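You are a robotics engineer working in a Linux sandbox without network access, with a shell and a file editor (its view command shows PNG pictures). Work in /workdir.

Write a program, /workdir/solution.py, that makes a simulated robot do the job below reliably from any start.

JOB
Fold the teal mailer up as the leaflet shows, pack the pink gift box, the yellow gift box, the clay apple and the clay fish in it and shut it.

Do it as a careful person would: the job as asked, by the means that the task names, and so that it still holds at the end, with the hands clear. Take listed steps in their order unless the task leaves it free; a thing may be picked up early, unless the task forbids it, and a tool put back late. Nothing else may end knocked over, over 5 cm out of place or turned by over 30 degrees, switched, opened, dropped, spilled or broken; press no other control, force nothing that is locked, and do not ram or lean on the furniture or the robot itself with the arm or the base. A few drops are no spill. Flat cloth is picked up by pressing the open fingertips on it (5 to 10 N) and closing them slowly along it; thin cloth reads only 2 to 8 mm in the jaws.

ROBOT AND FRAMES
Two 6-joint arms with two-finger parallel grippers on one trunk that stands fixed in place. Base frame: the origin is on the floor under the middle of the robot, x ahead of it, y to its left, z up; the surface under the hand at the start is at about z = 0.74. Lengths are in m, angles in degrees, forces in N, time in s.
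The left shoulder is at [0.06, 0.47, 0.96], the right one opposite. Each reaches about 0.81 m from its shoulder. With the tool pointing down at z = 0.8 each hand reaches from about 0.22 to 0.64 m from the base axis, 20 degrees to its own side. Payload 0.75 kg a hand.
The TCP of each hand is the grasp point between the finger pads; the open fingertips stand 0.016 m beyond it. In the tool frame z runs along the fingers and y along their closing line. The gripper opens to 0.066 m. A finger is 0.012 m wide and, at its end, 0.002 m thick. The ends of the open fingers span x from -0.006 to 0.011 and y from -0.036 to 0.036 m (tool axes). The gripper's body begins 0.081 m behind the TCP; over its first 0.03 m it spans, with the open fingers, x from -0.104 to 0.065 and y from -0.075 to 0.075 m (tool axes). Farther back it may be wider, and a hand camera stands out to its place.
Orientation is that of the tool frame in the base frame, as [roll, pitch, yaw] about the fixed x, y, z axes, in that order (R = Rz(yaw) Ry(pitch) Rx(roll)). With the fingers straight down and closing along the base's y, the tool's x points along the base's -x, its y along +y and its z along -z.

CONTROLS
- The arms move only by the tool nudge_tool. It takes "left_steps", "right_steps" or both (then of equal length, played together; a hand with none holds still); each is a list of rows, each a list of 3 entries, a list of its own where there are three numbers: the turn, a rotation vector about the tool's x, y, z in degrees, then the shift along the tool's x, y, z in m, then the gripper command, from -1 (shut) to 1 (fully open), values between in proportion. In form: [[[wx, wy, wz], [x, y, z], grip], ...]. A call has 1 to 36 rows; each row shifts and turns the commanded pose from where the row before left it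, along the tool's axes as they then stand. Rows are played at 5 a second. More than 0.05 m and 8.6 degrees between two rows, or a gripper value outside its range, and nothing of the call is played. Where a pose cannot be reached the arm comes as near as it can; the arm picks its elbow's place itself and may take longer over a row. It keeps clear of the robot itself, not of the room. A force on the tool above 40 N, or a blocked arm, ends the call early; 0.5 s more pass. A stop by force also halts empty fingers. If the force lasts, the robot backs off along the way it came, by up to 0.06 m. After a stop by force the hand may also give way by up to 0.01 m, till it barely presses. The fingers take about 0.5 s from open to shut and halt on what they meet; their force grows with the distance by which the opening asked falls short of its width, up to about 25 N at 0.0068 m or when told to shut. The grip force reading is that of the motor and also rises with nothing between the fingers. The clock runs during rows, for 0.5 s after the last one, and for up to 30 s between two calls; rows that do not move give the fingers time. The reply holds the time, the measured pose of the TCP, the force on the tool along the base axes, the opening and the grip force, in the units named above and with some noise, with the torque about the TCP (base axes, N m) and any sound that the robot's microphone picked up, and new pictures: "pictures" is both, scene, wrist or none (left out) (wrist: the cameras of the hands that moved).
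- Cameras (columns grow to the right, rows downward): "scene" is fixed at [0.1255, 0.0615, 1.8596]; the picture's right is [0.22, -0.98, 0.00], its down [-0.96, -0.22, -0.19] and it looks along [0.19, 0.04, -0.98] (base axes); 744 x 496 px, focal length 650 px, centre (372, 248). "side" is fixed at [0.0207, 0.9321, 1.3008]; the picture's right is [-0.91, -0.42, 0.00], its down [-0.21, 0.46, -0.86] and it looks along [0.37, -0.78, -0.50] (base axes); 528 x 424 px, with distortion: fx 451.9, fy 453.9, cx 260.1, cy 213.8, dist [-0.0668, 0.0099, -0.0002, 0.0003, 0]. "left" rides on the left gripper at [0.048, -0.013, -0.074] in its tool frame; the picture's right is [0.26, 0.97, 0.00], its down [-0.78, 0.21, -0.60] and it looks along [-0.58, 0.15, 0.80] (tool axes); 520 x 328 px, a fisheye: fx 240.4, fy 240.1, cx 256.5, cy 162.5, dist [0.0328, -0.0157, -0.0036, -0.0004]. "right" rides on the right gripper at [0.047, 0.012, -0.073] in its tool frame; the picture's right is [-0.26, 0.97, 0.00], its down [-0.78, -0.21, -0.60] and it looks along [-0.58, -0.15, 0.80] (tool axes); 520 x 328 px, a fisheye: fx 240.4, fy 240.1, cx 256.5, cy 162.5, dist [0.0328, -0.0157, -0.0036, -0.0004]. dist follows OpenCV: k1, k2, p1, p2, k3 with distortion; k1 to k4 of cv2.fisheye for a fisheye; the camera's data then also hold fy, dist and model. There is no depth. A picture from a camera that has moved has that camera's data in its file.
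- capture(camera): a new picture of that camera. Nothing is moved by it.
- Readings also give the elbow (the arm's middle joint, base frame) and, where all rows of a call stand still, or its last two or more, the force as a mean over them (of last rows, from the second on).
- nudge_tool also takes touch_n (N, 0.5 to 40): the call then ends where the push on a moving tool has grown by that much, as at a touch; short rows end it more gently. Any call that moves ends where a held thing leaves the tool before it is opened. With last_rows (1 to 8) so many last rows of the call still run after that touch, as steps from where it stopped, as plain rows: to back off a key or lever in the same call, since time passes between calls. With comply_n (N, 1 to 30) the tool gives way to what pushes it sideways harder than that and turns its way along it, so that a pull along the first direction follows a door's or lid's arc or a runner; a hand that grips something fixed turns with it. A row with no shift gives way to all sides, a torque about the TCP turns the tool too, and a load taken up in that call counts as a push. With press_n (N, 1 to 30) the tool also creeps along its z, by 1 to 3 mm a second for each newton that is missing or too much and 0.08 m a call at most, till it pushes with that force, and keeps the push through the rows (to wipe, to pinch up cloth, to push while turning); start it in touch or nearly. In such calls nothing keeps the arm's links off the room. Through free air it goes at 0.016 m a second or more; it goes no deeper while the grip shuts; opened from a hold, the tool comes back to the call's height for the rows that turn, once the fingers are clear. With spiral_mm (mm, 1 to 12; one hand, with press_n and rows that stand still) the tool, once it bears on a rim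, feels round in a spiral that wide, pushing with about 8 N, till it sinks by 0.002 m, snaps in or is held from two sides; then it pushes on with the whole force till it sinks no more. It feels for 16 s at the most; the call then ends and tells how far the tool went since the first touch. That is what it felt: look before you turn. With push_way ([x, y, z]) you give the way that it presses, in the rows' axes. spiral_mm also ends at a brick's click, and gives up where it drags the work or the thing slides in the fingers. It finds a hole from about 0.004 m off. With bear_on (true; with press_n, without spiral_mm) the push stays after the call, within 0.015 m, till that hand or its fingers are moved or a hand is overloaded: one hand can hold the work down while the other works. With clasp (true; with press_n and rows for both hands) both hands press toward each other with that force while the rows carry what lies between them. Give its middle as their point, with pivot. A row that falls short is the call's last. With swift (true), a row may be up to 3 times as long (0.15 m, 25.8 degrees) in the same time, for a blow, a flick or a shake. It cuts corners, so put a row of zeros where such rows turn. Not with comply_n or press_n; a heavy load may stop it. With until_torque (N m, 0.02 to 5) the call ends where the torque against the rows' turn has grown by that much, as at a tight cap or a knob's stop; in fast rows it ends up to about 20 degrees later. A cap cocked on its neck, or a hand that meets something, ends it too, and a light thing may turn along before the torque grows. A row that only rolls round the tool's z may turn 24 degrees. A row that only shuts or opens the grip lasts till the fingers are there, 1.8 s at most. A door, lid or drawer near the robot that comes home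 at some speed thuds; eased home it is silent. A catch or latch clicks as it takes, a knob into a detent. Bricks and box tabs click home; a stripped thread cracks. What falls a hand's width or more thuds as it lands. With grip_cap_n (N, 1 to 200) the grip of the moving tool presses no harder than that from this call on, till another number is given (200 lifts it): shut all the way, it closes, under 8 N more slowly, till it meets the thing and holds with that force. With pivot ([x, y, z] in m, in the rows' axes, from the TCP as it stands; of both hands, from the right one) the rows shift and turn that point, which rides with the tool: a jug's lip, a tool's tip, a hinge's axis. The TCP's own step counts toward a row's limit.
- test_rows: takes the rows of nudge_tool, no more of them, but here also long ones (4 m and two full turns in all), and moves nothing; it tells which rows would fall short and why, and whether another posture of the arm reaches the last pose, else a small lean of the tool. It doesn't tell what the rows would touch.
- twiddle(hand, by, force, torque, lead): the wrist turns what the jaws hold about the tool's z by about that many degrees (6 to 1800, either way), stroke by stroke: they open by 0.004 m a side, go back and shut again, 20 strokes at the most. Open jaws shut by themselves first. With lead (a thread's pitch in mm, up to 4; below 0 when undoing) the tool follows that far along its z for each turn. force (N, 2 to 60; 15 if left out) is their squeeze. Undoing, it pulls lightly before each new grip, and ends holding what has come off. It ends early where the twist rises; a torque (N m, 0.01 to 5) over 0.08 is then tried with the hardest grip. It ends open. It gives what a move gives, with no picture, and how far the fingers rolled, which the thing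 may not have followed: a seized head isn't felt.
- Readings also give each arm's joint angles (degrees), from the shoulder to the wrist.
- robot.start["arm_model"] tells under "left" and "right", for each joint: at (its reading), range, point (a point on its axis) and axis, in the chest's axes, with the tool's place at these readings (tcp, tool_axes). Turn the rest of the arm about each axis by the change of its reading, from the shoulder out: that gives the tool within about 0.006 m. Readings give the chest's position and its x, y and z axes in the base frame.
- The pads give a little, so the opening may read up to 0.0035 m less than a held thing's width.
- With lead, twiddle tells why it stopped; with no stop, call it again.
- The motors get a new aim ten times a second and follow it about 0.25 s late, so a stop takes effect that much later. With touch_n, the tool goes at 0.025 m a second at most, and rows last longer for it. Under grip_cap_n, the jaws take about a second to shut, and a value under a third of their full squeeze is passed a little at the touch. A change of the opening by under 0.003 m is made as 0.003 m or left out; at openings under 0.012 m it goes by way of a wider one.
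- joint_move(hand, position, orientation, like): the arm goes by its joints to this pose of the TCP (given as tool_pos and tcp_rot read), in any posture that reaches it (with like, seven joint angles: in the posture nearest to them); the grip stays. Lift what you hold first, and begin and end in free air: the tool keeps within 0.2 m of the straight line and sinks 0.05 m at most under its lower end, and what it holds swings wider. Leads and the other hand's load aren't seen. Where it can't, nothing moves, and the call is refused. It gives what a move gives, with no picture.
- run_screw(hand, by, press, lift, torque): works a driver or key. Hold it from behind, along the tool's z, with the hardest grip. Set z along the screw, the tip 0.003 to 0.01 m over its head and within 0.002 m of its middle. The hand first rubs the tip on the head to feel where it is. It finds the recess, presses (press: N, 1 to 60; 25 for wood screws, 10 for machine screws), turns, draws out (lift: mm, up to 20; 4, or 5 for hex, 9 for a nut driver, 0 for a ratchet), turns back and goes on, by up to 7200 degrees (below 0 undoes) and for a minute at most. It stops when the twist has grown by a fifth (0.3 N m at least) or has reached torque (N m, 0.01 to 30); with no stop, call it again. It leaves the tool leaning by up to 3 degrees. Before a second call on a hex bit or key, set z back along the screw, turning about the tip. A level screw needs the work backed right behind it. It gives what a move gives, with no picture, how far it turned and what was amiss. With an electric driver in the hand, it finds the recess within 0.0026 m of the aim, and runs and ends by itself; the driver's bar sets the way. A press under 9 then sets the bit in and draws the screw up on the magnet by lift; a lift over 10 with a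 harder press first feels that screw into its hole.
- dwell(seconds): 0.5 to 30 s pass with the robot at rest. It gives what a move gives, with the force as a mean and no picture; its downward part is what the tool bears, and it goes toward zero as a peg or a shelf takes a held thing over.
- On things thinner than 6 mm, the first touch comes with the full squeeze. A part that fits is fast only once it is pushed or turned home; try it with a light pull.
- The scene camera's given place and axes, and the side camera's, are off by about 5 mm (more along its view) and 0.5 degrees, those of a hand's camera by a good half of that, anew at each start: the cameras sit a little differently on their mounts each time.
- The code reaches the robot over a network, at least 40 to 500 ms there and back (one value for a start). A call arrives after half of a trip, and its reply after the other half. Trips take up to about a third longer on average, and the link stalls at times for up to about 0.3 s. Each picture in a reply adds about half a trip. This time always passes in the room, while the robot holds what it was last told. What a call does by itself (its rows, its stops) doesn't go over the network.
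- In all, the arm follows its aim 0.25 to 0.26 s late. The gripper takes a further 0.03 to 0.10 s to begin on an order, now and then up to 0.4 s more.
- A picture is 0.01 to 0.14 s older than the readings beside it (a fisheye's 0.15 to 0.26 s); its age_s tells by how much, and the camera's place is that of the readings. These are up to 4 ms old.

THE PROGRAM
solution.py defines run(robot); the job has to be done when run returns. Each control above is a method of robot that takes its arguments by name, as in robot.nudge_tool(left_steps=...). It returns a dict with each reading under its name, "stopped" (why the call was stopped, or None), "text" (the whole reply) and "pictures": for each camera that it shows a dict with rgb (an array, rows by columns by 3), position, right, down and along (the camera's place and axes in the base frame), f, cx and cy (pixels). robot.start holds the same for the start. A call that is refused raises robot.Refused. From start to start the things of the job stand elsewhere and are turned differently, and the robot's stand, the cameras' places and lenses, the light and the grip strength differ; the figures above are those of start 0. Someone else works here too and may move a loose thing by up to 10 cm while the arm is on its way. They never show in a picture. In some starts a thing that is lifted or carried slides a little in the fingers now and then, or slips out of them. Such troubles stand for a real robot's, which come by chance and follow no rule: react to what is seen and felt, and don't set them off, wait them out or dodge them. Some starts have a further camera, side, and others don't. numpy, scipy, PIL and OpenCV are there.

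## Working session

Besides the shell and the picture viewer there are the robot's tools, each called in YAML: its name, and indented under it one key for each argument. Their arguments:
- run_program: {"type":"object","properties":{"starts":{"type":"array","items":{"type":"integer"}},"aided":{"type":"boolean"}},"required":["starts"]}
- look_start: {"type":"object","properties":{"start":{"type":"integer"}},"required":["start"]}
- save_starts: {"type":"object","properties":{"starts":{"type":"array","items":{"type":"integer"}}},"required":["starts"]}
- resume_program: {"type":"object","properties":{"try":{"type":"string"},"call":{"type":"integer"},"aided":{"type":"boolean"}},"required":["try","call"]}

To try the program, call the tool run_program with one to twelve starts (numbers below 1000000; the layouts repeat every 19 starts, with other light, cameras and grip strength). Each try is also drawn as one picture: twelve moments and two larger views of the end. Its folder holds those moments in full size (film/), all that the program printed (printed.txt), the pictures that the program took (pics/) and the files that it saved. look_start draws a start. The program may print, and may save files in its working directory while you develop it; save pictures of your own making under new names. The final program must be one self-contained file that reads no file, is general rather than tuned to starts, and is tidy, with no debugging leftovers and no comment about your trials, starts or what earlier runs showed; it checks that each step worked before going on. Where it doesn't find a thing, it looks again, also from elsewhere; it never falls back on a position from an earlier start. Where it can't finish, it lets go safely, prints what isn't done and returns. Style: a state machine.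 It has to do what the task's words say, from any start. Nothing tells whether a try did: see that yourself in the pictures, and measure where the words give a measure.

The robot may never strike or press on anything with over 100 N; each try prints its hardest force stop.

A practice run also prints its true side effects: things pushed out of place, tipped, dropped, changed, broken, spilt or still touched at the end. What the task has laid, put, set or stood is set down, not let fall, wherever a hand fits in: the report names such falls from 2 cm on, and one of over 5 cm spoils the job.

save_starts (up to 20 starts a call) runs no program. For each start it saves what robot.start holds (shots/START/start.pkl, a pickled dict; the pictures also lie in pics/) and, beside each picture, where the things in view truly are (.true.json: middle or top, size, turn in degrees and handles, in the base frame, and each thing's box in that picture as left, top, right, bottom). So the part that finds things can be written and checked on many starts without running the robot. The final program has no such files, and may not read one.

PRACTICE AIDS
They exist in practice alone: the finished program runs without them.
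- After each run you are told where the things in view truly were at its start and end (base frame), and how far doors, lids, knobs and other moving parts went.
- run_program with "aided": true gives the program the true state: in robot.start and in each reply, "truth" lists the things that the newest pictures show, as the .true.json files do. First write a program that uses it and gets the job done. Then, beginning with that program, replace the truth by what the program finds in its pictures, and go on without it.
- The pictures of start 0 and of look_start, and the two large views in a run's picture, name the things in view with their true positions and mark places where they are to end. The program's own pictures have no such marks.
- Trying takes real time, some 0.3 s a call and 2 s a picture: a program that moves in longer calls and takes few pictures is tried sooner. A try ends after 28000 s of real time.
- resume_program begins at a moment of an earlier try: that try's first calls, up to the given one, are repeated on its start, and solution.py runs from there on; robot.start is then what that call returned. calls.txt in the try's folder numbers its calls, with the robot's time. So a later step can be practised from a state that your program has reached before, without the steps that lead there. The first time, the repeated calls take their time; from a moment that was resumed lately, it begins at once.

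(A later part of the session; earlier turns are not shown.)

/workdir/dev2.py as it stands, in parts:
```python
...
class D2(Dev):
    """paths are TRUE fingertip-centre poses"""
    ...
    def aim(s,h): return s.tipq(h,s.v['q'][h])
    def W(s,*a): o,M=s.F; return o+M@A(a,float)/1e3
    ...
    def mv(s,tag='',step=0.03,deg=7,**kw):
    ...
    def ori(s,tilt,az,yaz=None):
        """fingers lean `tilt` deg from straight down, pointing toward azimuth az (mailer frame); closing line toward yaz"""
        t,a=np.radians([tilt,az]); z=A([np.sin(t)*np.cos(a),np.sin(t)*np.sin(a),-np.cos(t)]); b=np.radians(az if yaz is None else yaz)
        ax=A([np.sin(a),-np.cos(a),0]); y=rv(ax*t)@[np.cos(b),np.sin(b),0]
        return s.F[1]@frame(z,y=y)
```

View /workdir/view/a.png

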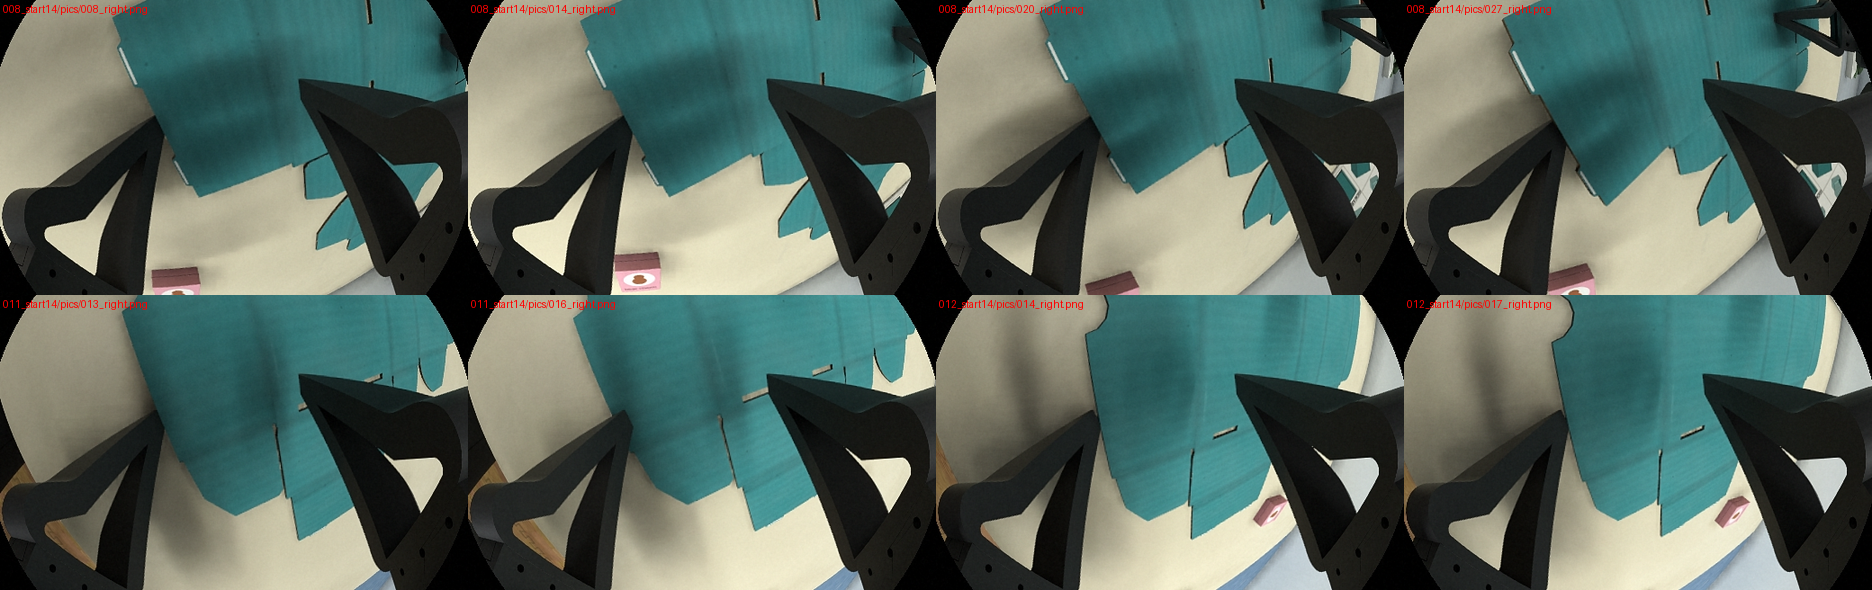

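```bash
cd /workdir; ls; cat lib.py; cat kin.py; cat dev2.py; cat solution.py
```

```text
__pycache__
an1.py
an2.py
an3.py
dev2.py
hand.py
kin.py
lg
lib.py
pics
pv
runs
sheet.py
shots
solution.py
start0
view
vis.py
import numpy as np, cv2, json, pickle, os, glob
from scipy.spatial.transform import Rotation as Rot
A=np.array
def unit(v): v=A(v,float); return v/np.linalg.norm(v)
def rv(v): return Rot.from_rotvec(v).as_matrix()
def Rz(d): return rv([0,0,np.radians(d)])
def Rx(d): return rv([np.radians(d),0,0])
def Ry(d): return rv([0,np.radians(d),0])
def logR(R): return Rot.from_matrix(R).as_rotvec()
def rpy(e): return Rot.from_euler('xyz',e,degrees=True).as_matrix()
def to_rpy(R): return Rot.from_matrix(R).as_euler('xyz',degrees=True).tolist()
def frame(z,y=None,x=None):
    z=unit(z)
    if y is not None:
        y=unit(A(y,float)-z*np.dot(y,z)); x=np.cross(y,z)
    else:
        x=unit(A(x,float)-z*np.dot(x,z)); y=np.cross(z,x)
    return np.column_stack([x,y,z])
def camR(c): return np.column_stack([c['right'],c['down'],c['along']])
def proj_c(c,P):
    x,y,z=P[...,0],P[...,1],P[...,2]
    m=c.get('model'); fy=c.get('fy',c['f'])
    if m=='fisheye':
        r=np.hypot(x,y)+1e-12; t=np.arctan2(r,z); k=c['dist']; t2=t*t
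        s=t*(1+t2*(k[0]+t2*(k[1]+t2*(k[2]+t2*k[3]))))/r; a,b=x*s,y*s
    else:
        a,b=x/z,y/z
        if 'dist' in c:
            k=c['dist']; r2=a*a+b*b; s=1+r2*(k[0]+r2*(k[1]+r2*k[4]))
            a,b=a*s+2*k[2]*a*b+k[3]*(r2+2*a*a), b*s+k[2]*(r2+2*b*b)+2*k[3]*a*b
    return np.stack([c['f']*a+c['cx'],fy*b+c['cy']],-1)
def proj(c,P): return proj_c(c,(A(P)-c['position'])@camR(c))
def loadpic(png):
    c=json.load(open(png[:-4]+'.json')); c={k:(A(v) if isinstance(v,list) else v) for k,v in c.items()}
    c['rgb']=cv2.imread(png)[:,:,::-1].copy(); return c
SHORT={'left':'L','right':'R'}
class Dev:
    def __init__(s,robot,resume=None):
        s.r=robot; s.last=robot.start; s.n=0; s.T={}; s.f=open('log.txt','w',buffering=1); s.hist={}
        s.cmd={h:(A(s.last[h+'_tool_pos']),rpy(s.last[h+'_tcp_rot'])) for h in SHORT} if 'left_tool_pos' in s.last else None
        s.g={'left':1,'right':1}; s.v={}
        if resume:
            s.n=resume[1]; H=pickle.load(open(glob.glob('/workdir/runs/%s*/hist.pkl'%resume[0])[0],'rb'))
            s.hist={k:v for k,v in H.items() if k<=s.n}; d=H[s.n]; s.cmd=dict(d['cmd']); s.g=dict(d['g']); s.T=dict(d['T']); s.v=dict(d['v']); s.last=d['last']
        s.truth(robot.start)
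    def log(s,*a): print(*a,file=s.f)
    def truth(s,r):
        s.fresh=set()
        for t in r.get('truth',[]): k=t['name'].replace('teal mailer ',''); s.T[k]=t; s.fresh.add(k)
    def meas(s,h): return A(s.last[h+'_tool_pos']),rpy(s.last[h+'_tcp_rot'])
    def after(s,r,tag=''):
        s.n+=1; s.truth(r)
        if 'left_tool_pos' in r: s.last={k:v for k,v in r.items() if k not in('pictures','truth')}
        s.hist[s.n]=dict(cmd=dict(s.cmd),g=dict(s.g),T=dict(s.T),v=dict(s.v),last=s.last,fresh=set(s.fresh))
        pickle.dump(s.hist,open('hist.pkl','wb'))
    def M(s):
        m=s.T['teal mailer']; return A(m['centre'])*[1,1,0]+[0,0,0.74],Rz(m['yaw'])
    def angles(s):
        ab=lambda k:''.join(w[0] for w in k.split()) if k not in('lid',) else k
        m=s.T['teal mailer']
        return 'M%s y%d t%d '%(m['centre'],m['yaw'],m['tilt'])+' '.join('%s=%d'%(ab(k),t['now']) for k,t in sorted(s.T.items()) if k in s.fresh and 'now' in t and abs(t['now'])>0.5)
    def state(s,hs,tag=''):
        o='%d %s t=%.0f'%(s.n,tag,s.last['time'])
        for h in hs:
            p,R=s.meas(h); c,Rc=s.cmd[h]
            o+=' %s e%s r%s F%s w%.1f'%(SHORT[h],np.round((p-c)*1e3,1).tolist(),np.round(np.degrees(logR(R@Rc.T)),1).tolist(),np.round(s.last[h+'_force']).astype(int).tolist(),s.last[h+'_grip_width']*1e3)
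        ex=[l for l in s.last['text'].split('\n') if not l.startswith(('time','left_','right_','chest')) and 'joints allow' not in l]
        s.log(o,'|',s.angles() if s.T else '',ex or '')
    def rows(s,h,path):
        p,R=s.cmd[h]; out=[]
        for q,Q,g in path:
            out.append([np.degrees(logR(R.T@Q)).tolist(),(R.T@(q-p)).tolist(),float(g)]); p,R=q,Q
        return out
    def play(s,paths,tag='',**kw):
        n=max(len(p) for p in paths.values()); paths={h:p+[p[-1]]*(n-len(p)) for h,p in paths.items()}
        pics=kw.pop('pictures',None)
        for i in range(0,n,36):
            a={h+'_steps':s.rows(h,p[i:i+36]) for h,p in paths.items()}
            if pics and i+36>=n: a['pictures']=pics
            r=s.r.nudge_tool(**a,**kw)
            for h,p in paths.items():
                q,Q,g=p[i:i+36][-1]; s.cmd[h]=(q,Q); s.g[h]=g
                if r['stopped']: s.cmd[h]=(A(r[h+'_tool_pos']),rpy(r[h+'_tcp_rot']))
            s.after(r); s.state(paths,tag)
            if r['stopped']: s.log('STOPPED',r['stopped']); break
        return r
    def line(s,h,way,step=0.03,deg=7):
        p,R=s.cmd[h]; g=s.g[h]; out=[]
        for w in way:
            q=p if w[0] is None else A(w[0],float); Q=R if len(w)<2 or w[1] is None else w[1]; g=g if len(w)<3 or w[2] is None else w[2]
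            d=logR(R.T@Q); n=max(1,int(np.ceil(max(np.linalg.norm(q-p)/step,np.degrees(np.linalg.norm(d))/deg))))
            out+=[(p+(q-p)*k/n,R@rv(d*k/n),g) for k in range(1,n+1)]; p,R=q,Q
        return out
    def go(s,tag='',left=None,right=None,step=0.03,deg=7,**kw):
        return s.play({h:s.line(h,w,step,deg) for h,w in(('left',left),('right',right)) if w},tag,**kw)
    def cap(s,*cams):
        out=[]
        for c in cams:
            r=s.r.capture(camera=c); s.after(r); out.append(r['pictures'][c])
        return out
    def dwell(s,t):
        r=s.r.dwell(seconds=t); s.after(r); s.state([],'dwell')
    def jmove(s,h,p,R,**kw):
        r=s.r.joint_move(hand=h,position=list(map(float,p)),orientation=to_rpy(R),**kw); s.cmd[h]=(A(p,float),R); s.after(r); s.state([h],'jm')
from lib import *
J6=[0,1,3,4,5,6]
class Kin:
    def __init__(s,start,h):
        m=start['arm_model'][h]; s.at=np.radians(m['at'])[J6]; s.pt=A(m['point'])[J6]+[0,0,.96]; s.ax=A([unit(a) for a in A(m['axis'])[J6]])
        s.p0=A(m['tcp'])+[0,0,.96]; s.R0=Rot.from_matrix(A(m['tool_axes']).T).as_matrix(); s.rng=np.radians(m['range'])[J6]
    def fk(s,q):
        R=np.eye(3); t=np.zeros(3); P=[];X=[]; Rs=Rot.from_rotvec(s.ax*(q-s.at)[:,None]).as_matrix()
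        for i in range(6):
            P.append(R@s.pt[i]+t); X.append(R@s.ax[i]); t=t+R@(s.pt[i]-Rs[i]@s.pt[i]); R=R@Rs[i]
        return R@s.p0+t,R@s.R0,A(P),A(X)
    def grav(s,q):
        p,R,P,X=s.fk(q)
        cs=[P[0],(P[1]*.3+P[2]*.7),(P[2]*.4+P[3]*.6),(P[3]+P[4])/2,(P[4]*.3+P[5]*.7),p+R@[-0.01,0,-0.1]]; ms=[0,.8,.32,.41,.12,.5]
        return A([sum(X[i]@np.cross(cs[j]-P[i],[0,0,-9.81*ms[j]]) for j in range(i,6)) for i in range(6)])
    def ik(s,p,R,q,n=30):
        q=q.copy()
        for _ in range(n):
            a,B,P,X=s.fk(q); e=np.r_[p-a,0.2*logR(R@B.T)]
            if np.abs(e).max()<1e-5: break
            J=np.vstack([np.cross(X,a-P).T,0.2*X.T]); d=np.linalg.solve(J.T@J+1e-5*np.eye(6),J.T@e); q=np.clip(q+d*min(1,0.4/np.abs(d).max()),s.rng[:,0],s.rng[:,1])
        return q,np.linalg.norm(e)
from kin import *
CAL={5:{'right':[.7,.42,-.12,-1.87,-.49,4.99],'left':[-2.34,-.83,.86,6.52,.29,5.32]},14:{'right':[.07,.43,-.49,-1.85,2.13,-1.78],'left':[.76,-.36,.29,-.91,-1.2,-.97]}}
PLAY=np.radians([.07,.8,.33,.35,.35,.22]); BIAS=np.radians([0,.3,.05,0,.12,.1])
STIFF=A([300,220,300,20,110,10.])
TIP=A([0.0025,0,0.016])
ST=pickle.load(open('/workdir/shots/14/start.pkl','rb'))
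class D2(Dev):
    """paths are TRUE fingertip-centre poses"""
    def __init__(s,robot,start,resume=None):
        super().__init__(robot,resume); st=pickle.load(open('/workdir/shots/%d/start.pkl'%start,'rb'))
        s.K={h:Kin(st,h) for h in SHORT}; s.off={h:np.radians(CAL[start][h]) for h in SHORT}
        if 'q' not in s.v: s.v['q']={h:s.qtrue(h) for h in SHORT}
    def qtrue(s,h): return s.K[h].ik(*s.meas(h),np.radians(s.last[h+'_joint angles'])[J6])[0]+s.off[h]
    def tipq(s,h,q): p,R,_,_=s.K[h].fk(q); return p+R@TIP,R
    def tip(s,h): return s.tipq(h,s.qtrue(h))
    def aim(s,h): return s.tipq(h,s.v['q'][h])
    def W(s,*a): o,M=s.F; return o+M@A(a,float)/1e3
    def L(s,p): o,M=s.F; return np.round(M.T@(p-o)*1e3,1).tolist()
    def mv(s,tag='',step=0.03,deg=7,**kw):
        paths={}; DF={}; Q=dict(s.v['q'])
        for h in SHORT:
            way=kw.pop(h,None)
            if not way: continue
            p,R=s.aim(h); g=s.g[h]; q=Q[h]; sg=np.zeros(6); out=[]; K=s.K[h]; F=s.v.get('F'+h,np.zeros(3))
            for w in way:
                p2=p if w[0] is None else w[0]; R2=R if len(w)<2 or w[1] is None else w[1]; g=g if len(w)<3 or w[2] is None else w[2]; F0=F; F=F if len(w)<4 else s.F[1]@A(w[3],float)
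                d=logR(R.T@R2); n=max(1,int(np.ceil(max(np.linalg.norm(p2-p)/step,np.degrees(np.linalg.norm(d))/deg))))
                for k in range(1,n+1):
                    a,B=p+(p2-p)*k/n,R@rv(d*k/n); q2,e=K.ik(a-B@TIP,B,q)
                    if e>1e-3: s.log('IKFAIL',h,tag,e,np.degrees(q2).round())
                    sg=np.clip(sg+(q2-q)/np.radians(.15),-1,1); q=q2
                    _,_,P,X=K.fk(q); df=np.cross(X,a-P)@(F0+(F-F0)*k/n)/STIFF; out.append(K.fk(q-s.off[h]-BIAS+PLAY*sg+df)[:2]+(g,))
                p,R=p2,R2
            paths[h]=out; Q[h]=q; DF[h]=df; s.v['F'+h]=F
        n=max(map(len,paths.values()))
        for h in paths: paths[h]+=[paths[h][-1]]*(n+1-len(paths[h]))+[s.K[h].fk(Q[h]-s.off[h]-BIAS+DF[h])[:2]+(paths[h][-1][2],)]
        s.v['q']=Q
        r=s.play(paths,tag,**kw)
        if r['stopped']: s.v['q']={h:s.qtrue(h) for h in SHORT}
        return r
    def state(s,hs,tag=''):
        o='%d %s'%(s.n,tag)
        for h in hs:
            p=s.tip(h)[0]; o+=' %s%s e%s F%s w%.0f q4=%d'%(SHORT[h],np.round(s.L(p)).astype(int).tolist(),np.round(A(s.L(p))-s.L(s.aim(h)[0]),1).tolist(),np.round(s.F[1].T@s.last[h+'_force']).astype(int).tolist(),s.last[h+'_grip_width']*1e3,s.last[h+'_joint angles'][5])
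        ex=[l for l in s.last['text'].split('\n') if not l.startswith(('time','left_','right_','chest','stops so')) and 'joints allow' not in l]
        s.log(o.replace(', ',','),'|',s.angles().replace(', ',','),ex or '')
    def ori(s,tilt,az,yaz=None):
        """fingers lean `tilt` deg from straight down, pointing toward azimuth az (mailer frame); closing line toward yaz"""
        t,a=np.radians([tilt,az]); z=A([np.sin(t)*np.cos(a),np.sin(t)*np.sin(a),-np.cos(t)]); b=np.radians(az if yaz is None else yaz)
        ax=A([np.sin(a),-np.cos(a),0]); y=rv(ax*t)@[np.cos(b),np.sin(b),0]
        return s.F[1]@frame(z,y=y)
import sys; sys.path.insert(0,'/workdir')
from dev2 import *
def run(robot):
    d=D2(robot,14,('011',6)); d.F=d.M(); W=d.W
    RR=d.ori(30,95,90); f=lambda v,z:W(50,v,z)+RR@[0,0.034,0]
    d.mv('a',right=[(f(-128,60),RR,1),(f(-128,20),)])
    d.mv('dn',right=[(f(-126,0),),(None,None,None,[0,0,-6])],step=0.005)
    d.mv('in',right=[(f(-118,0),),(None,None,None,[0,8,-6])],step=0.003); d.cap('right')
    d.mv('in',right=[(f(-115,0),),(None,None,None,[0,10,-4])],step=0.003); d.cap('right')
    for v,z in((-114,3),(-113,6),(-112,10),(-109,15)):
        d.mv('up',right=[(f(v,z),None,None,[0,8,0])],step=0.003)
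    d.cap('right')
    def arc(a,r=48): a=np.radians(a); return f(-59-r*np.cos(a)-1.5*np.sin(a),1.5+r*np.sin(a)-1.5*np.cos(a))
    d.mv('arc',right=[(arc(25,52),None,None,[0,0,0]),(arc(45),)],step=0.004); d.cap('right')
    if d.T['front wall']['now']<20: return
    for a,b in((45,10),(70,20),(90,30),(110,40),(130,50),(150,60)):
        d.mv('arc',right=[(arc(x),) for x in np.arange(b,a+1,10)]+[(arc(a),)],step=0.008); d.cap('right')
        d.mv('back',right=[(arc(x),) for x in np.arange(a,b,-10)]+[(arc(b),)],step=0.008); d.cap('right')
    d.dwell(5); d.dwell(20); d.cap('scene')
```

```bash
cd /workdir; cat vis.py; cat hand.py; cat lg pv; ls runs; ls start0/pics; cat start0/pics/000_scene.json
```

```text
from lib import *
from scipy.ndimage import map_coordinates
from scipy.optimize import least_squares
TH=0.003
HALF=[(11,-117.5),(90,-117.5),(90,-116),(120,-113.5),(144,-99.5),(144,-65),None,(146,-60),(152.3,-60),None,(153,-56),(215.7,-53),(215.7,-44),None,(215.7,-18),(215.7,18),None,(215.7,44),(215.7,53),(153,56),None,(152.3,60),(146,60),None,(144,65),(144,99.5),(120,113.5),(90,116),None,
(92,123.5),(102,129.7),(114,140.6),(124,155.4),(132,169.6),(132,208.6),(83,225.4),None,(77,235),(77,266),(75,275),(67,283.5),(57,285.8),(0,285.8)]
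def outline(ds=4):
    P=[];N=[];I=[]
    for sg in(1,-1):
        for i,(a,b) in enumerate(zip(HALF,HALF[1:])):
            if a is None or b is None: continue
            a,b=A(a,float),A(b,float); L=np.linalg.norm(b-a)
            if L<5: continue
            t=(b-a)/L; n=max(1,int((L-3)/ds))
            for k in range(n):
                P.append((a+t*(1.5+(L-3)*(k+.5)/n))*[sg,1]); N.append(A([t[1],-t[0]])*[sg,1]); I.append(i)
    return np.c_[A(P)/1e3,np.zeros(len(P))],np.c_[A(N),np.zeros(len(N))],A(I)
OP,ON,OI=outline()
def tealness(rgb):
    f=cv2.GaussianBlur(rgb.astype(np.float32),(0,0),0.8); r,g,b=f[...,0],f[...,1],f[...,2]
    return ((g+b)/2-r)/((g+b)/2+r+25)
def edges(c,T,pc,Rc,reach):
    """pc,Rc camera in the mailer frame"""
    P=OP.copy(); P[:,2]=np.where(((pc-P)*ON).sum(1)>0,0,TH)
    X=(P-pc)@Rc; a=proj_c(c,X); tn=proj_c(c,(P+np.cross([0,0,1],ON)*1e-3-pc)@Rc)-a; b=proj_c(c,(P+ON*1e-3-pc)@Rc)-a
    n=np.c_[tn[:,1],-tn[:,0]]; n/=np.linalg.norm(n,axis=1)[:,None]; n*=np.sign((n*b).sum(1))[:,None]
    H,Wd=T.shape; s=np.arange(-reach-4,reach+4.01,0.5); q=a[:,None]+n[:,None]*s[None,:,None]-0.5
    t=map_coordinates(T,[q[...,1],q[...,0]],order=1,cval=0); R=map_coordinates(c['rgb'][...,0].astype(np.float32),[q[...,1],q[...,0]],order=1,cval=0)
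    k=np.arange(8,len(s)-8); ok=(t[:,k-6]>0.13)&(t[:,k+6]<0.04)&(R[:,k+6]>R[:,k-6]+35)&(R[:,k+6]>70)
    sc=np.where(ok,(R[:,k+2]-R[:,k-2])/(1+(s[k]/(reach+1))**2),0); j=k[sc.argmax(1)]; good=(sc.max(1)>10)&(X[:,2]>0.01)
    i=np.arange(len(j)); w=np.stack([R[i,j+m] for m in range(-6,7)],1); g=np.maximum(np.diff(w,axis=1),0)**2
    off=s[j]+(g*(np.arange(-5.5,6)*.5)).sum(1)/(g.sum(1)+1e-9)
    return P[good],(a+n*off[:,None])[good],n[good],np.flatnonzero(good)
def fitcam(c,pc,Rc,reaches=(30,20,12,6,3,3),dbg=None):
    T=tealness(c['rgb'])
    for reach in reaches:
        P,q,n,idx=edges(c,T,pc,Rc,reach)
        if len(P)<15: return None
        f=lambda x:np.r_[((proj_c(c,(P-pc-x[:3])@(rv(x[3:])@Rc))-q)*n).sum(1),x[:3]*reach*10,x[3:]*reach]
        r=least_squares(f,np.zeros(6),loss='soft_l1' if reach>6 else 'cauchy',f_scale=max(0.5,reach/6),x_scale=[.01]*3+[.05]*3); x=r.x; pc=pc+x[:3]; Rc=rv(x[3:])@Rc
    e=r.fun[:len(P)]
    return dict(p=pc,R=Rc,n=len(P),rms=np.sqrt(np.mean(np.minimum(e*e,4))),P=P,q=q,nn=n,idx=idx,e=e,J=r.jac[:len(P)])
from dev2 import *
def box(x,y,z): return A([[a,b,c] for a in x for b in y for c in z],float)
def hand_parts(w):
    """convex parts, mm, tool axes, origin at TCP"""
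    P=[]
    for s in(1,-1):
        y=w/2
        P.append(np.vstack([box((-3.5,8.5),(s*y,s*(y+2)),(16,)),box((-23,28),(s*y,s*(y+25)),(-50,-60))]))
        P.append(box((-18,20),(s*(y+2),s*(y+22)),(-60,-81)))
    P.append(box((-32,22),(-75,75),(-81,-90))); P.append(box((-32,-10),(-75,75),(-90,-111)))
    P.append(box((-30,25),(-25,25),(-90,-135)))
    P.append(box((-21,21),(-21,21),(-23,0))@Ry(25).T+[-82.5,0,-104])
    P.append(box((-70,-30),(-15,15),(-110,-130)))
    P.append(box((36,65),(-25,25),(-68,-95)))
    P.append(box((-28,28),(-32,32),(-135,-215)))
    return [p/1e3 for p in P]
if __name__=='__main__':
    H=pickle.load(open('runs/003_start5/hist.pkl','rb')); st=pickle.load(open('shots/5/start.pkl','rb')); K=Kin(st,'right'); ims=[]
    from vis import fitcam
    c0=loadpic('runs/002_start5/pics/008_scene.png'); o=A([.337,.062,.74]); M=Rz(-95); f=fitcam(c0,M.T@(c0['position']-o),M.T@camR(c0)); print(M@f['p']+o-c0['position'])
    for n,fn in((7,8),(9,10),(12,13),(14,15)):
        c=loadpic('runs/003_start5/pics/%03d_scene.png'%fn); l=H[n]['last']
        q=K.ik(A(l['right_tool_pos']),rpy(l['right_tcp_rot']),np.radians(l['right_joint angles'])[J6])[0]+np.radians(CAL[5]['right']); p,R,_,_=K.fk(q)
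        pr=lambda P:proj_c(c,(P-o-M@f['p'])@(M@f['R']))
        im=cv2.resize((255*(c['rgb']/255.)**.55).astype(np.uint8),None,fx=2,fy=2,interpolation=cv2.INTER_CUBIC)
        for P in hand_parts(l['right_grip_width']*1e3):
            cv2.polylines(im,[cv2.convexHull((pr(P@R.T+p)*2).astype(np.int32))],True,(255,0,0),1)
        u,v=(pr(p+R@[0,0,-.07])*2).astype(int); im=cv2.copyMakeBorder(im,300,300,300,300,0); ims.append(im[v+300-250:v+300+220,u+300-200:u+300+230])
    cv2.imwrite('view/a.png',np.hstack(ims)[:,:,::-1])
    for z in(.80,.833,.86):
        d=camR(c0)@[0,(368-248)/c0['f'],1]; print(z,c0['position']+d*(z-c0['position'][2])/d[2])
#!/bin/bash
r=$(ls -d /workdir/runs/${1:-}* | tail -1); echo $r; cat $r/log.txt | cut -c1-${2:-260}; tail -5 $r/printed.txt
#!/bin/bash
# pv cam cols scale [run] [from] [to]
r=$(ls -d /workdir/runs/${4:-}* | tail -1)
cd $r/pics; python3 /workdir/sheet.py /workdir/view/$1.png $2 $3 $(ls *_$1.png | sed -n "${5:-2},${6:-\$}p")
002_start5
003_start5
004_start5
005_start14
005_start5
006_start5
007_start14
008_start14
009_start14
010_start14
011_start14
012_start14
000_left.json
000_left.png
000_right.json
000_right.png
000_scene.json
000_scene.png
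000_side.json
000_side.png
{"position": [0.1255, 0.0615, 1.8596], "right": [0.2211, -0.9752, 0.0], "down": [-0.9567, -0.2169, -0.1942], "along": [0.1893, 0.0429, -0.981], "f": 650.4, "cx": 372.0, "cy": 248.0, "age_s": 0.047}
```

View /workdir/start0/pics/000_scene.png

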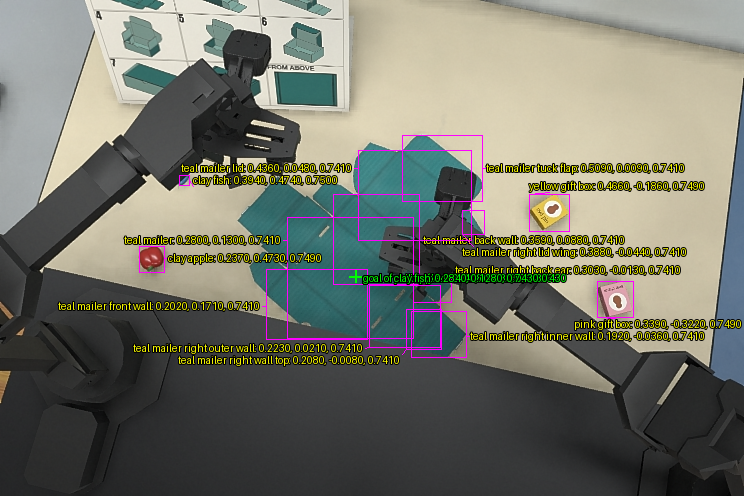

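View /workdir/start0/pics/000_side.png

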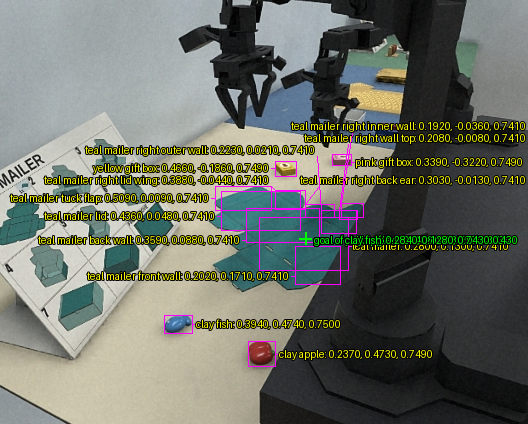

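```bash
cd /workdir; ./lg 008; ./lg 011; ./lg 012; python3 -c "
import json
for t in json.load(open('shots/0/pics/000_scene.true.json')): print(t)
" | cut -c1-420
```

```text
/workdir/runs/008_start14
1 a L[-18,2,42] e[1.6,2.5,2.3] F[2,0,-2] w0 q4=27 R[226,0,59] e[-1.7,-0.2,-0.6] F[-1,0,-2] w66 q4=36 | M[0.339,0.064,0.741] y-83 t0  
2 dn L[-20,3,4] e[-0.1,2.7,0.8] F[1,-1,10] w0 q4=22 | M[0.34,0.063,0.741] y-84 t0  
tilt 15
3 a R[195,-1,40] e[-0.6,-0.6,0.7] F[3,-2,-1] w66 q4=38 | M[0.34,0.063,0.741] y-84 t0  
4 dn R[192,-1,8] e[-0.9,-0.7,-0.3] F[1,0,0] w66 q4=34 | M[0.34,0.063,0.741] y-84 t0  
5 in R[185,0,9] e[1.8,0.8,0.4] F[5,-2,0] w66 q4=34 | M[0.34,0.064,0.741] y-83 t0  
7 up R[184,1,11] e[1.0,2.0,0.1] F[4,2,-1] w66 q4=34 | M[0.34,0.065,0.741] y-83 t0 row=0 
8 up R[184,1,14] e[0.9,1.4,-0.2] F[6,-2,-2] w66 q4=35 | M[0.34,0.065,0.741] y-83 t0 row=1 
9 up R[183,2,18] e[0.7,2.4,-0.9] F[1,2,-2] w66 q4=35 | M[0.34,0.065,0.741] y-83 t0 riw=1 row=2 rwt=1 
10 up R[181,3,25] e[0.1,3.9,1.1] F[0,5,-1] w66 q4=36 | M[0.341,0.066,0.741] y-83 t0 riw=3 row=4 rwt=3 
12 off R[198,0,25] e[-3.9,0.6,0.9] F[-2,1,-2] w66 q4=34 | M[0.341,0.067,0.741] y-83 t0 riw=1 rwt=0 
tilt 30
13 a R[195,1,49] e[-3.9,0.9,2.0] F[-2,5,-2] w66 q4=33 | M[0.341,0.067,0.741] y-83 t0 riw=1 rwt=0 
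14 dn R[195,1,17] e[-1.6,0.1,0.3] F[-1,1,1] w65 q4=30 | M[0.341,0.066,0.741] y-83 t0 riw=1 rwt=0 
15 in R[188,5,18] e[1.8,4.2,1.2] F[3,3,0] w66 q4=30 | M[0.341,0.067,0.741] y-82 t0 riw=1 row=0 rwt=0 
17 up R[187,5,20] e[0.5,4.9,1.4] F[1,4,-2] w66 q4=30 | M[0.341,0.067,0.741] y-82 t0 riw=1 row=2 rwt=1 
18 up R[186,4,24] e[-0.5,4.0,1.5] F[2,0,-2] w66 q4=31 | M[0.341,0.067,0.741] y-82 t0 riw=1 row=3 rwt=2 
19 up R[184,3,30] e[-1.5,2.6,2.6] F[2,-2,-1] w66 q4=31 | M[0.341,0.067,0.741] y-82 t0 riw=3 row=5 rwt=3 
20 up R[182,3,34] e[-2.5,2.2,2.1] F[0,3,-3] w66 q4=32 | M[0.341,0.067,0.741] y-82 t0 riw=4 row=7 rwt=5 
22 off R[202,2,34] e[-3.6,1.5,1.6] F[-3,5,-2] w66 q4=32 | M[0.341,0.067,0.741] y-82 t0 riw=0 rwt=0 
tilt 45
23 a R[201,0,57] e[-2.6,-0.3,2.6] F[0,-1,-1] w66 q4=41 | M[0.341,0.067,0.741] y-82 t0 riw=0 rwt=0 
24 dn R[201,2,24] e[-0.9,1.1,0.0] F[-1,3,2] w65 q4=40 | M[0.341,0.067,0.741] y-82 t0 riw=0 rwt=0 
25 in R[194,4,25] e[2.3,3.4,0.9] F[3,0,-1] w66 q4=39 | M[0.341,0.067,0.741] y-82 t0 riw=0 rwt=0 
27 up R[194,4,28] e[2.1,3.8,2.0] F[5,0,1] w66 q4=39 | M[0.341,0.068,0.741] y-82 t0 riw=0 row=1 rwt=0 
28 up R[194,4,30] e[2.1,3.8,0.7] F[4,1,-3] w66 q4=39 | M[0.341,0.068,0.741] y-82 t0 riw=0 row=2 rwt=0 
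29 up R[193,5,36] e[2.3,4.7,2.2] F[5,0,0] w66 q4=39 | M[0.342,0.068,0.741] y-82 t0 riw=2 row=3 rwt=2 
30 up R[184,0,42] e[-5.8,-0.5,3.0] F[-1,-1,-2] w66 q4=40 | M[0.342,0.068,0.741] y-82 t0 riw=1 rwt=0 
32 off R[209,1,40] e[-2.3,0.4,1.3] F[1,0,-1] w66 q4=41 | M[0.342,0.068,0.741] y-82 t0 riw=1 rwt=0 
tilt 55
33 a R[206,0,59] e[-2.7,0.5,1.4] F[0,1,-1] w66 q4=50 | M[0.342,0.068,0.741] y-82 t0 riw=1 rwt=0 
34 dn R[206,-1,28] e[-0.8,-0.6,-0.1] F[0,-1,2] w65 q4=49 | M[0.342,0.068,0.741] y-82 t0 riw=1 rwt=0 
35 in R[199,4,28] e[2.7,3.9,0.6] F[4,-4,1] w66 q4=49 | M[0.342,0.068,0.741] y-82 t0 riw=0 
37 up R[199,4,30] e[2.7,4.4,0.3] F[4,-1,-4] w66 q4=49 | M[0.342,0.068,0.741] y-82 t0 riw=0 row=0 
38 up R[199,5,33] e[2.4,5.0,0.4] F[4,1,-3] w66 q4=49 | M[0.342,0.068,0.741] y-82 t0 riw=0 row=1 rwt=1 
39 up R[198,5,40] e[2.6,5.4,1.6] F[3,2,-2] w66 q4=49 | M[0.342,0.068,0.741] y-82 t0 riw=1 row=2 rwt=2 
40 up R[190,1,47] e[-4.9,1.0,3.7] F[-1,1,-1] w66 q4=49 | M[0.342,0.068,0.741] y-82 t0 riw=1 row=0 rwt=1 
42 off R[213,0,45] e[-2.4,0.5,1.7] F[1,0,-1] w66 q4=50 | M[0.342,0.068,0.741] y-82 t0 riw=1 row=0 rwt=1 
/workdir/runs/011_start14
1 a L[-28,51,42] e[1.5,1.4,2.1] F[1,0,-1] w0 q4=31 R[200,1,152] e[-0.3,1.1,1.6] F[1,-1,-2] w66 q4=70 | M[0.339,0.064,0.741] y-83 t0  
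2 dn L[-30,52,4] e[0.3,2.3,1.1] F[0,-2,9] w0 q4=27 | M[0.339,0.063,0.741] y-84 t0  
3 drag L[-18,104,4] e[12.3,-16.5,1.4] F[-5,-11,18] w0 q4=37 | M[0.388,0.057,0.741] y-84 t0  
5 up L[-50,23,31] e[0.2,3.0,1.0] F[2,1,-3] w66 q4=33 | M[0.392,0.059,0.742] y-84 t0  
6 dn L[-49,22,7] e[0.6,2.4,3.7] F[2,2,15] w66 q4=30 | M[0.394,0.058,0.741] y-84 t0  
7 a R[69,-96,34] e[-1.7,0.1,2.5] F[0,0,0] w66 q4=31 | M[0.394,0.058,0.741] y-84 t0  
8 dn R[70,-94,12] e[-0.8,-0.3,0.1] F[2,-2,1] w66 q4=29 | M[0.394,0.058,0.741] y-84 t0  
9 in R[67,-87,13] e[-3.4,-2.7,1.2] F[-3,-1,-2] w66 q4=30 | M[0.396,0.059,0.741] y-83 t0  
11 up R[72,-78,26] e[0.8,2.4,0.4] F[-2,1,-2] w66 q4=32 | M[0.396,0.059,0.741] y-83 t0 fw=1 
13 arc R[70,-63,46] e[-0.9,-0.8,-0.7] F[-2,1,-2] w66 q4=34 | M[0.396,0.059,0.741] y-83 t0 fw=1 
15 arc R[72,-63,44] e[1.3,-1.1,-2.1] F[0,-1,-2] w66 q4=34 | M[0.396,0.059,0.741] y-83 t0 fw=1 
17 back R[72,-74,21] e[1.0,0.9,0.3] F[3,-2,-1] w66 q4=31 | M[0.396,0.059,0.741] y-83 t0 fw=1 
19 arc R[72,-47,59] e[0.9,-1.7,0.6] F[2,-2,1] w66 q4=36 | M[0.396,0.059,0.741] y-83 t0 fw=1 
21 back R[70,-71,30] e[-0.6,1.4,1.6] F[-1,2,-2] w66 q4=32 | M[0.396,0.059,0.741] y-83 t0 fw=1 
23 arc R[71,-30,62] e[0.3,-1.6,0.7] F[6,-4,-1] w66 q4=38 | M[0.396,0.059,0.741] y-83 t0 fw=1 
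25 back R[70,-68,38] e[-0.6,1.5,1.6] F[-3,1,0] w66 q4=33 | M[0.396,0.059,0.741] y-83 t0 fw=1 
27 arc R[72,-13,59] e[0.8,-0.8,-0.5] F[-1,1,-1] w66 q4=39 | M[0.396,0.059,0.741] y-83 t0 fw=1 
29 back R[72,-66,44] e[1.7,-0.7,0.6] F[4,-2,-1] w66 q4=34 | M[0.396,0.059,0.741] y-83 t0 fw=1 
31 arc R[73,2,50] e[2.3,-0.9,-0.8] F[-1,0,-1] w66 q4=38 | M[0.396,0.059,0.741] y-83 t0 fw=1 
33 back R[71,-59,49] e[0.2,0.0,0.1] F[-4,2,-2] w66 q4=34 | M[0.396,0.059,0.741] y-83 t0 fw=1 
35 arc R[71,11,39] e[0.4,-2.6,0.1] F[1,-3,0] w66 q4=38 | M[0.396,0.059,0.741] y-83 t0 fw=1 
37 back R[72,-51,56] e[0.8,1.2,1.4] F[-4,3,-1] w66 q4=35 | M[0.396,0.059,0.741] y-83 t0 fw=1 
39 dwell | M[0.396,0.059,0.741] y-83 t0 fw=1 
40 dwell | M[0.396,0.059,0.741] y-83 t0 fw=1 
/workdir/runs/012_start14
IKFAIL right a 0.02116753987460671 [ 73.  34.  90. -37.  47. 175.]
IKFAIL right a 0.029220841054684685 [ 73.  36.  91. -39.  45. 175.]
IKFAIL right a 0.0374887640853963 [ 73.  39.  91. -41.  43. 175.]
7 a R[50,-98,39] e[-0.8,1.4,2.4] F[-1,0,0] w66 q4=40 | M[0.394,0.058,0.741] y-84 t0  
IKFAIL right dn 0.0017493183167543469 [ 73.  40.  91. -41.  42. 175.]
IKFAIL right dn 0.0035040333686772313 [ 73.  40.  91. -42.  42. 175.]
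IKFAIL right dn 0.005263072752150018 [ 73.  41.  91. -42.  41. 175.]
IKFAIL right dn 0.007025288436973657 [ 73.  41.  91. -42.  41. 175.]
IKFAIL right dn 0.007025288436973775 [ 73.  41.  91. -42.  41. 175.]
8 dn R[50,-96,16] e[-0.2,0.2,-0.9] F[2,-1,7] w65 q4=39 | M[0.394,0.058,0.741] y-84 t0  
9 in R[46,-93,17] e[-4.4,-4.6,0.5] F[-2,-3,1] w66 q4=38 | M[0.395,0.058,0.741] y-84 t0  
11 in R[46,-87,18] e[-3.9,-1.4,0.8] F[-1,-5,-1] w66 q4=38 | M[0.399,0.059,0.741] y-81 t0  
13 up R[53,-72,26] e[3.0,13.0,6.3] F[3,-2,0] w66 q4=39 | M[0.399,0.059,0.741] y-81 t0  
14 up R[54,-71,28] e[3.1,12.9,5.4] F[0,0,-1] w66 q4=39 | M[0.399,0.059,0.741] y-81 t0  
15 up R[51,-70,32] e[0.6,12.0,5.2] F[-3,1,-4] w66 q4=39 | M[0.399,0.059,0.741] y-81 t0  
16 up R[53,-68,36] e[2.9,11.0,3.9] F[3,-2,-1] w66 q4=40 | M[0.399,0.059,0.741] y-81 t0  
18 arc R[51,-65,50] e[0.3,-0.9,-1.5] F[3,0,-1] w66 q4=42 | M[0.399,0.059,0.741] y-81 t0  
time_s
things
```

```bash
cd /workdir; cat > solution.py <<'E'
import sys; sys.path.insert(0,'/workdir')
from dev2 import *
def run(robot):
    d=D2(robot,14,('011',6)); d.F=d.M(); W=d.W
    d.mv('up',left=[(W(-50,20,30),None,1,[0,0,0])])
    RL=d.ori(15,270,0)
    d.log('xL',d.F[1].T@RL[:,0], d.F[1].T@d.aim('left')[1][:,0])
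    if (d.F[1].T@RL[:,0])[1]>0: RL=d.ori(15,270,180)
    RR=d.ori(12,90,270); f=lambda v,z:W(20,v,z)-RR@[0,0.034,0]
    d.mv('a',left=[(W(15,40,30),RL,1),(W(15,40,8),)],right=[(f(-128,60),RR,1),(f(-128,20),)])
    d.mv('dn',left=[(W(15,40,3),),(None,None,None,[0,0,-14])],right=[(f(-126,0),),(None,None,None,[0,0,-3])],step=0.005)
    d.mv('in',right=[(f(-118,0),),(None,None,None,[0,7,-3])],step=0.003); d.cap('right')
    def arc(a,r=59): a=np.radians(a); return f(-59-r*np.cos(a),r*np.sin(a))
    d.mv('up',right=[(arc(3),None,None,[0,7,0]),(arc(10),),(arc(20,57),),(arc(30,52),None,None,[0,2,0])],step=0.005); d.cap('right')
    d.cap('side')
E
```

```text
(no output)
```

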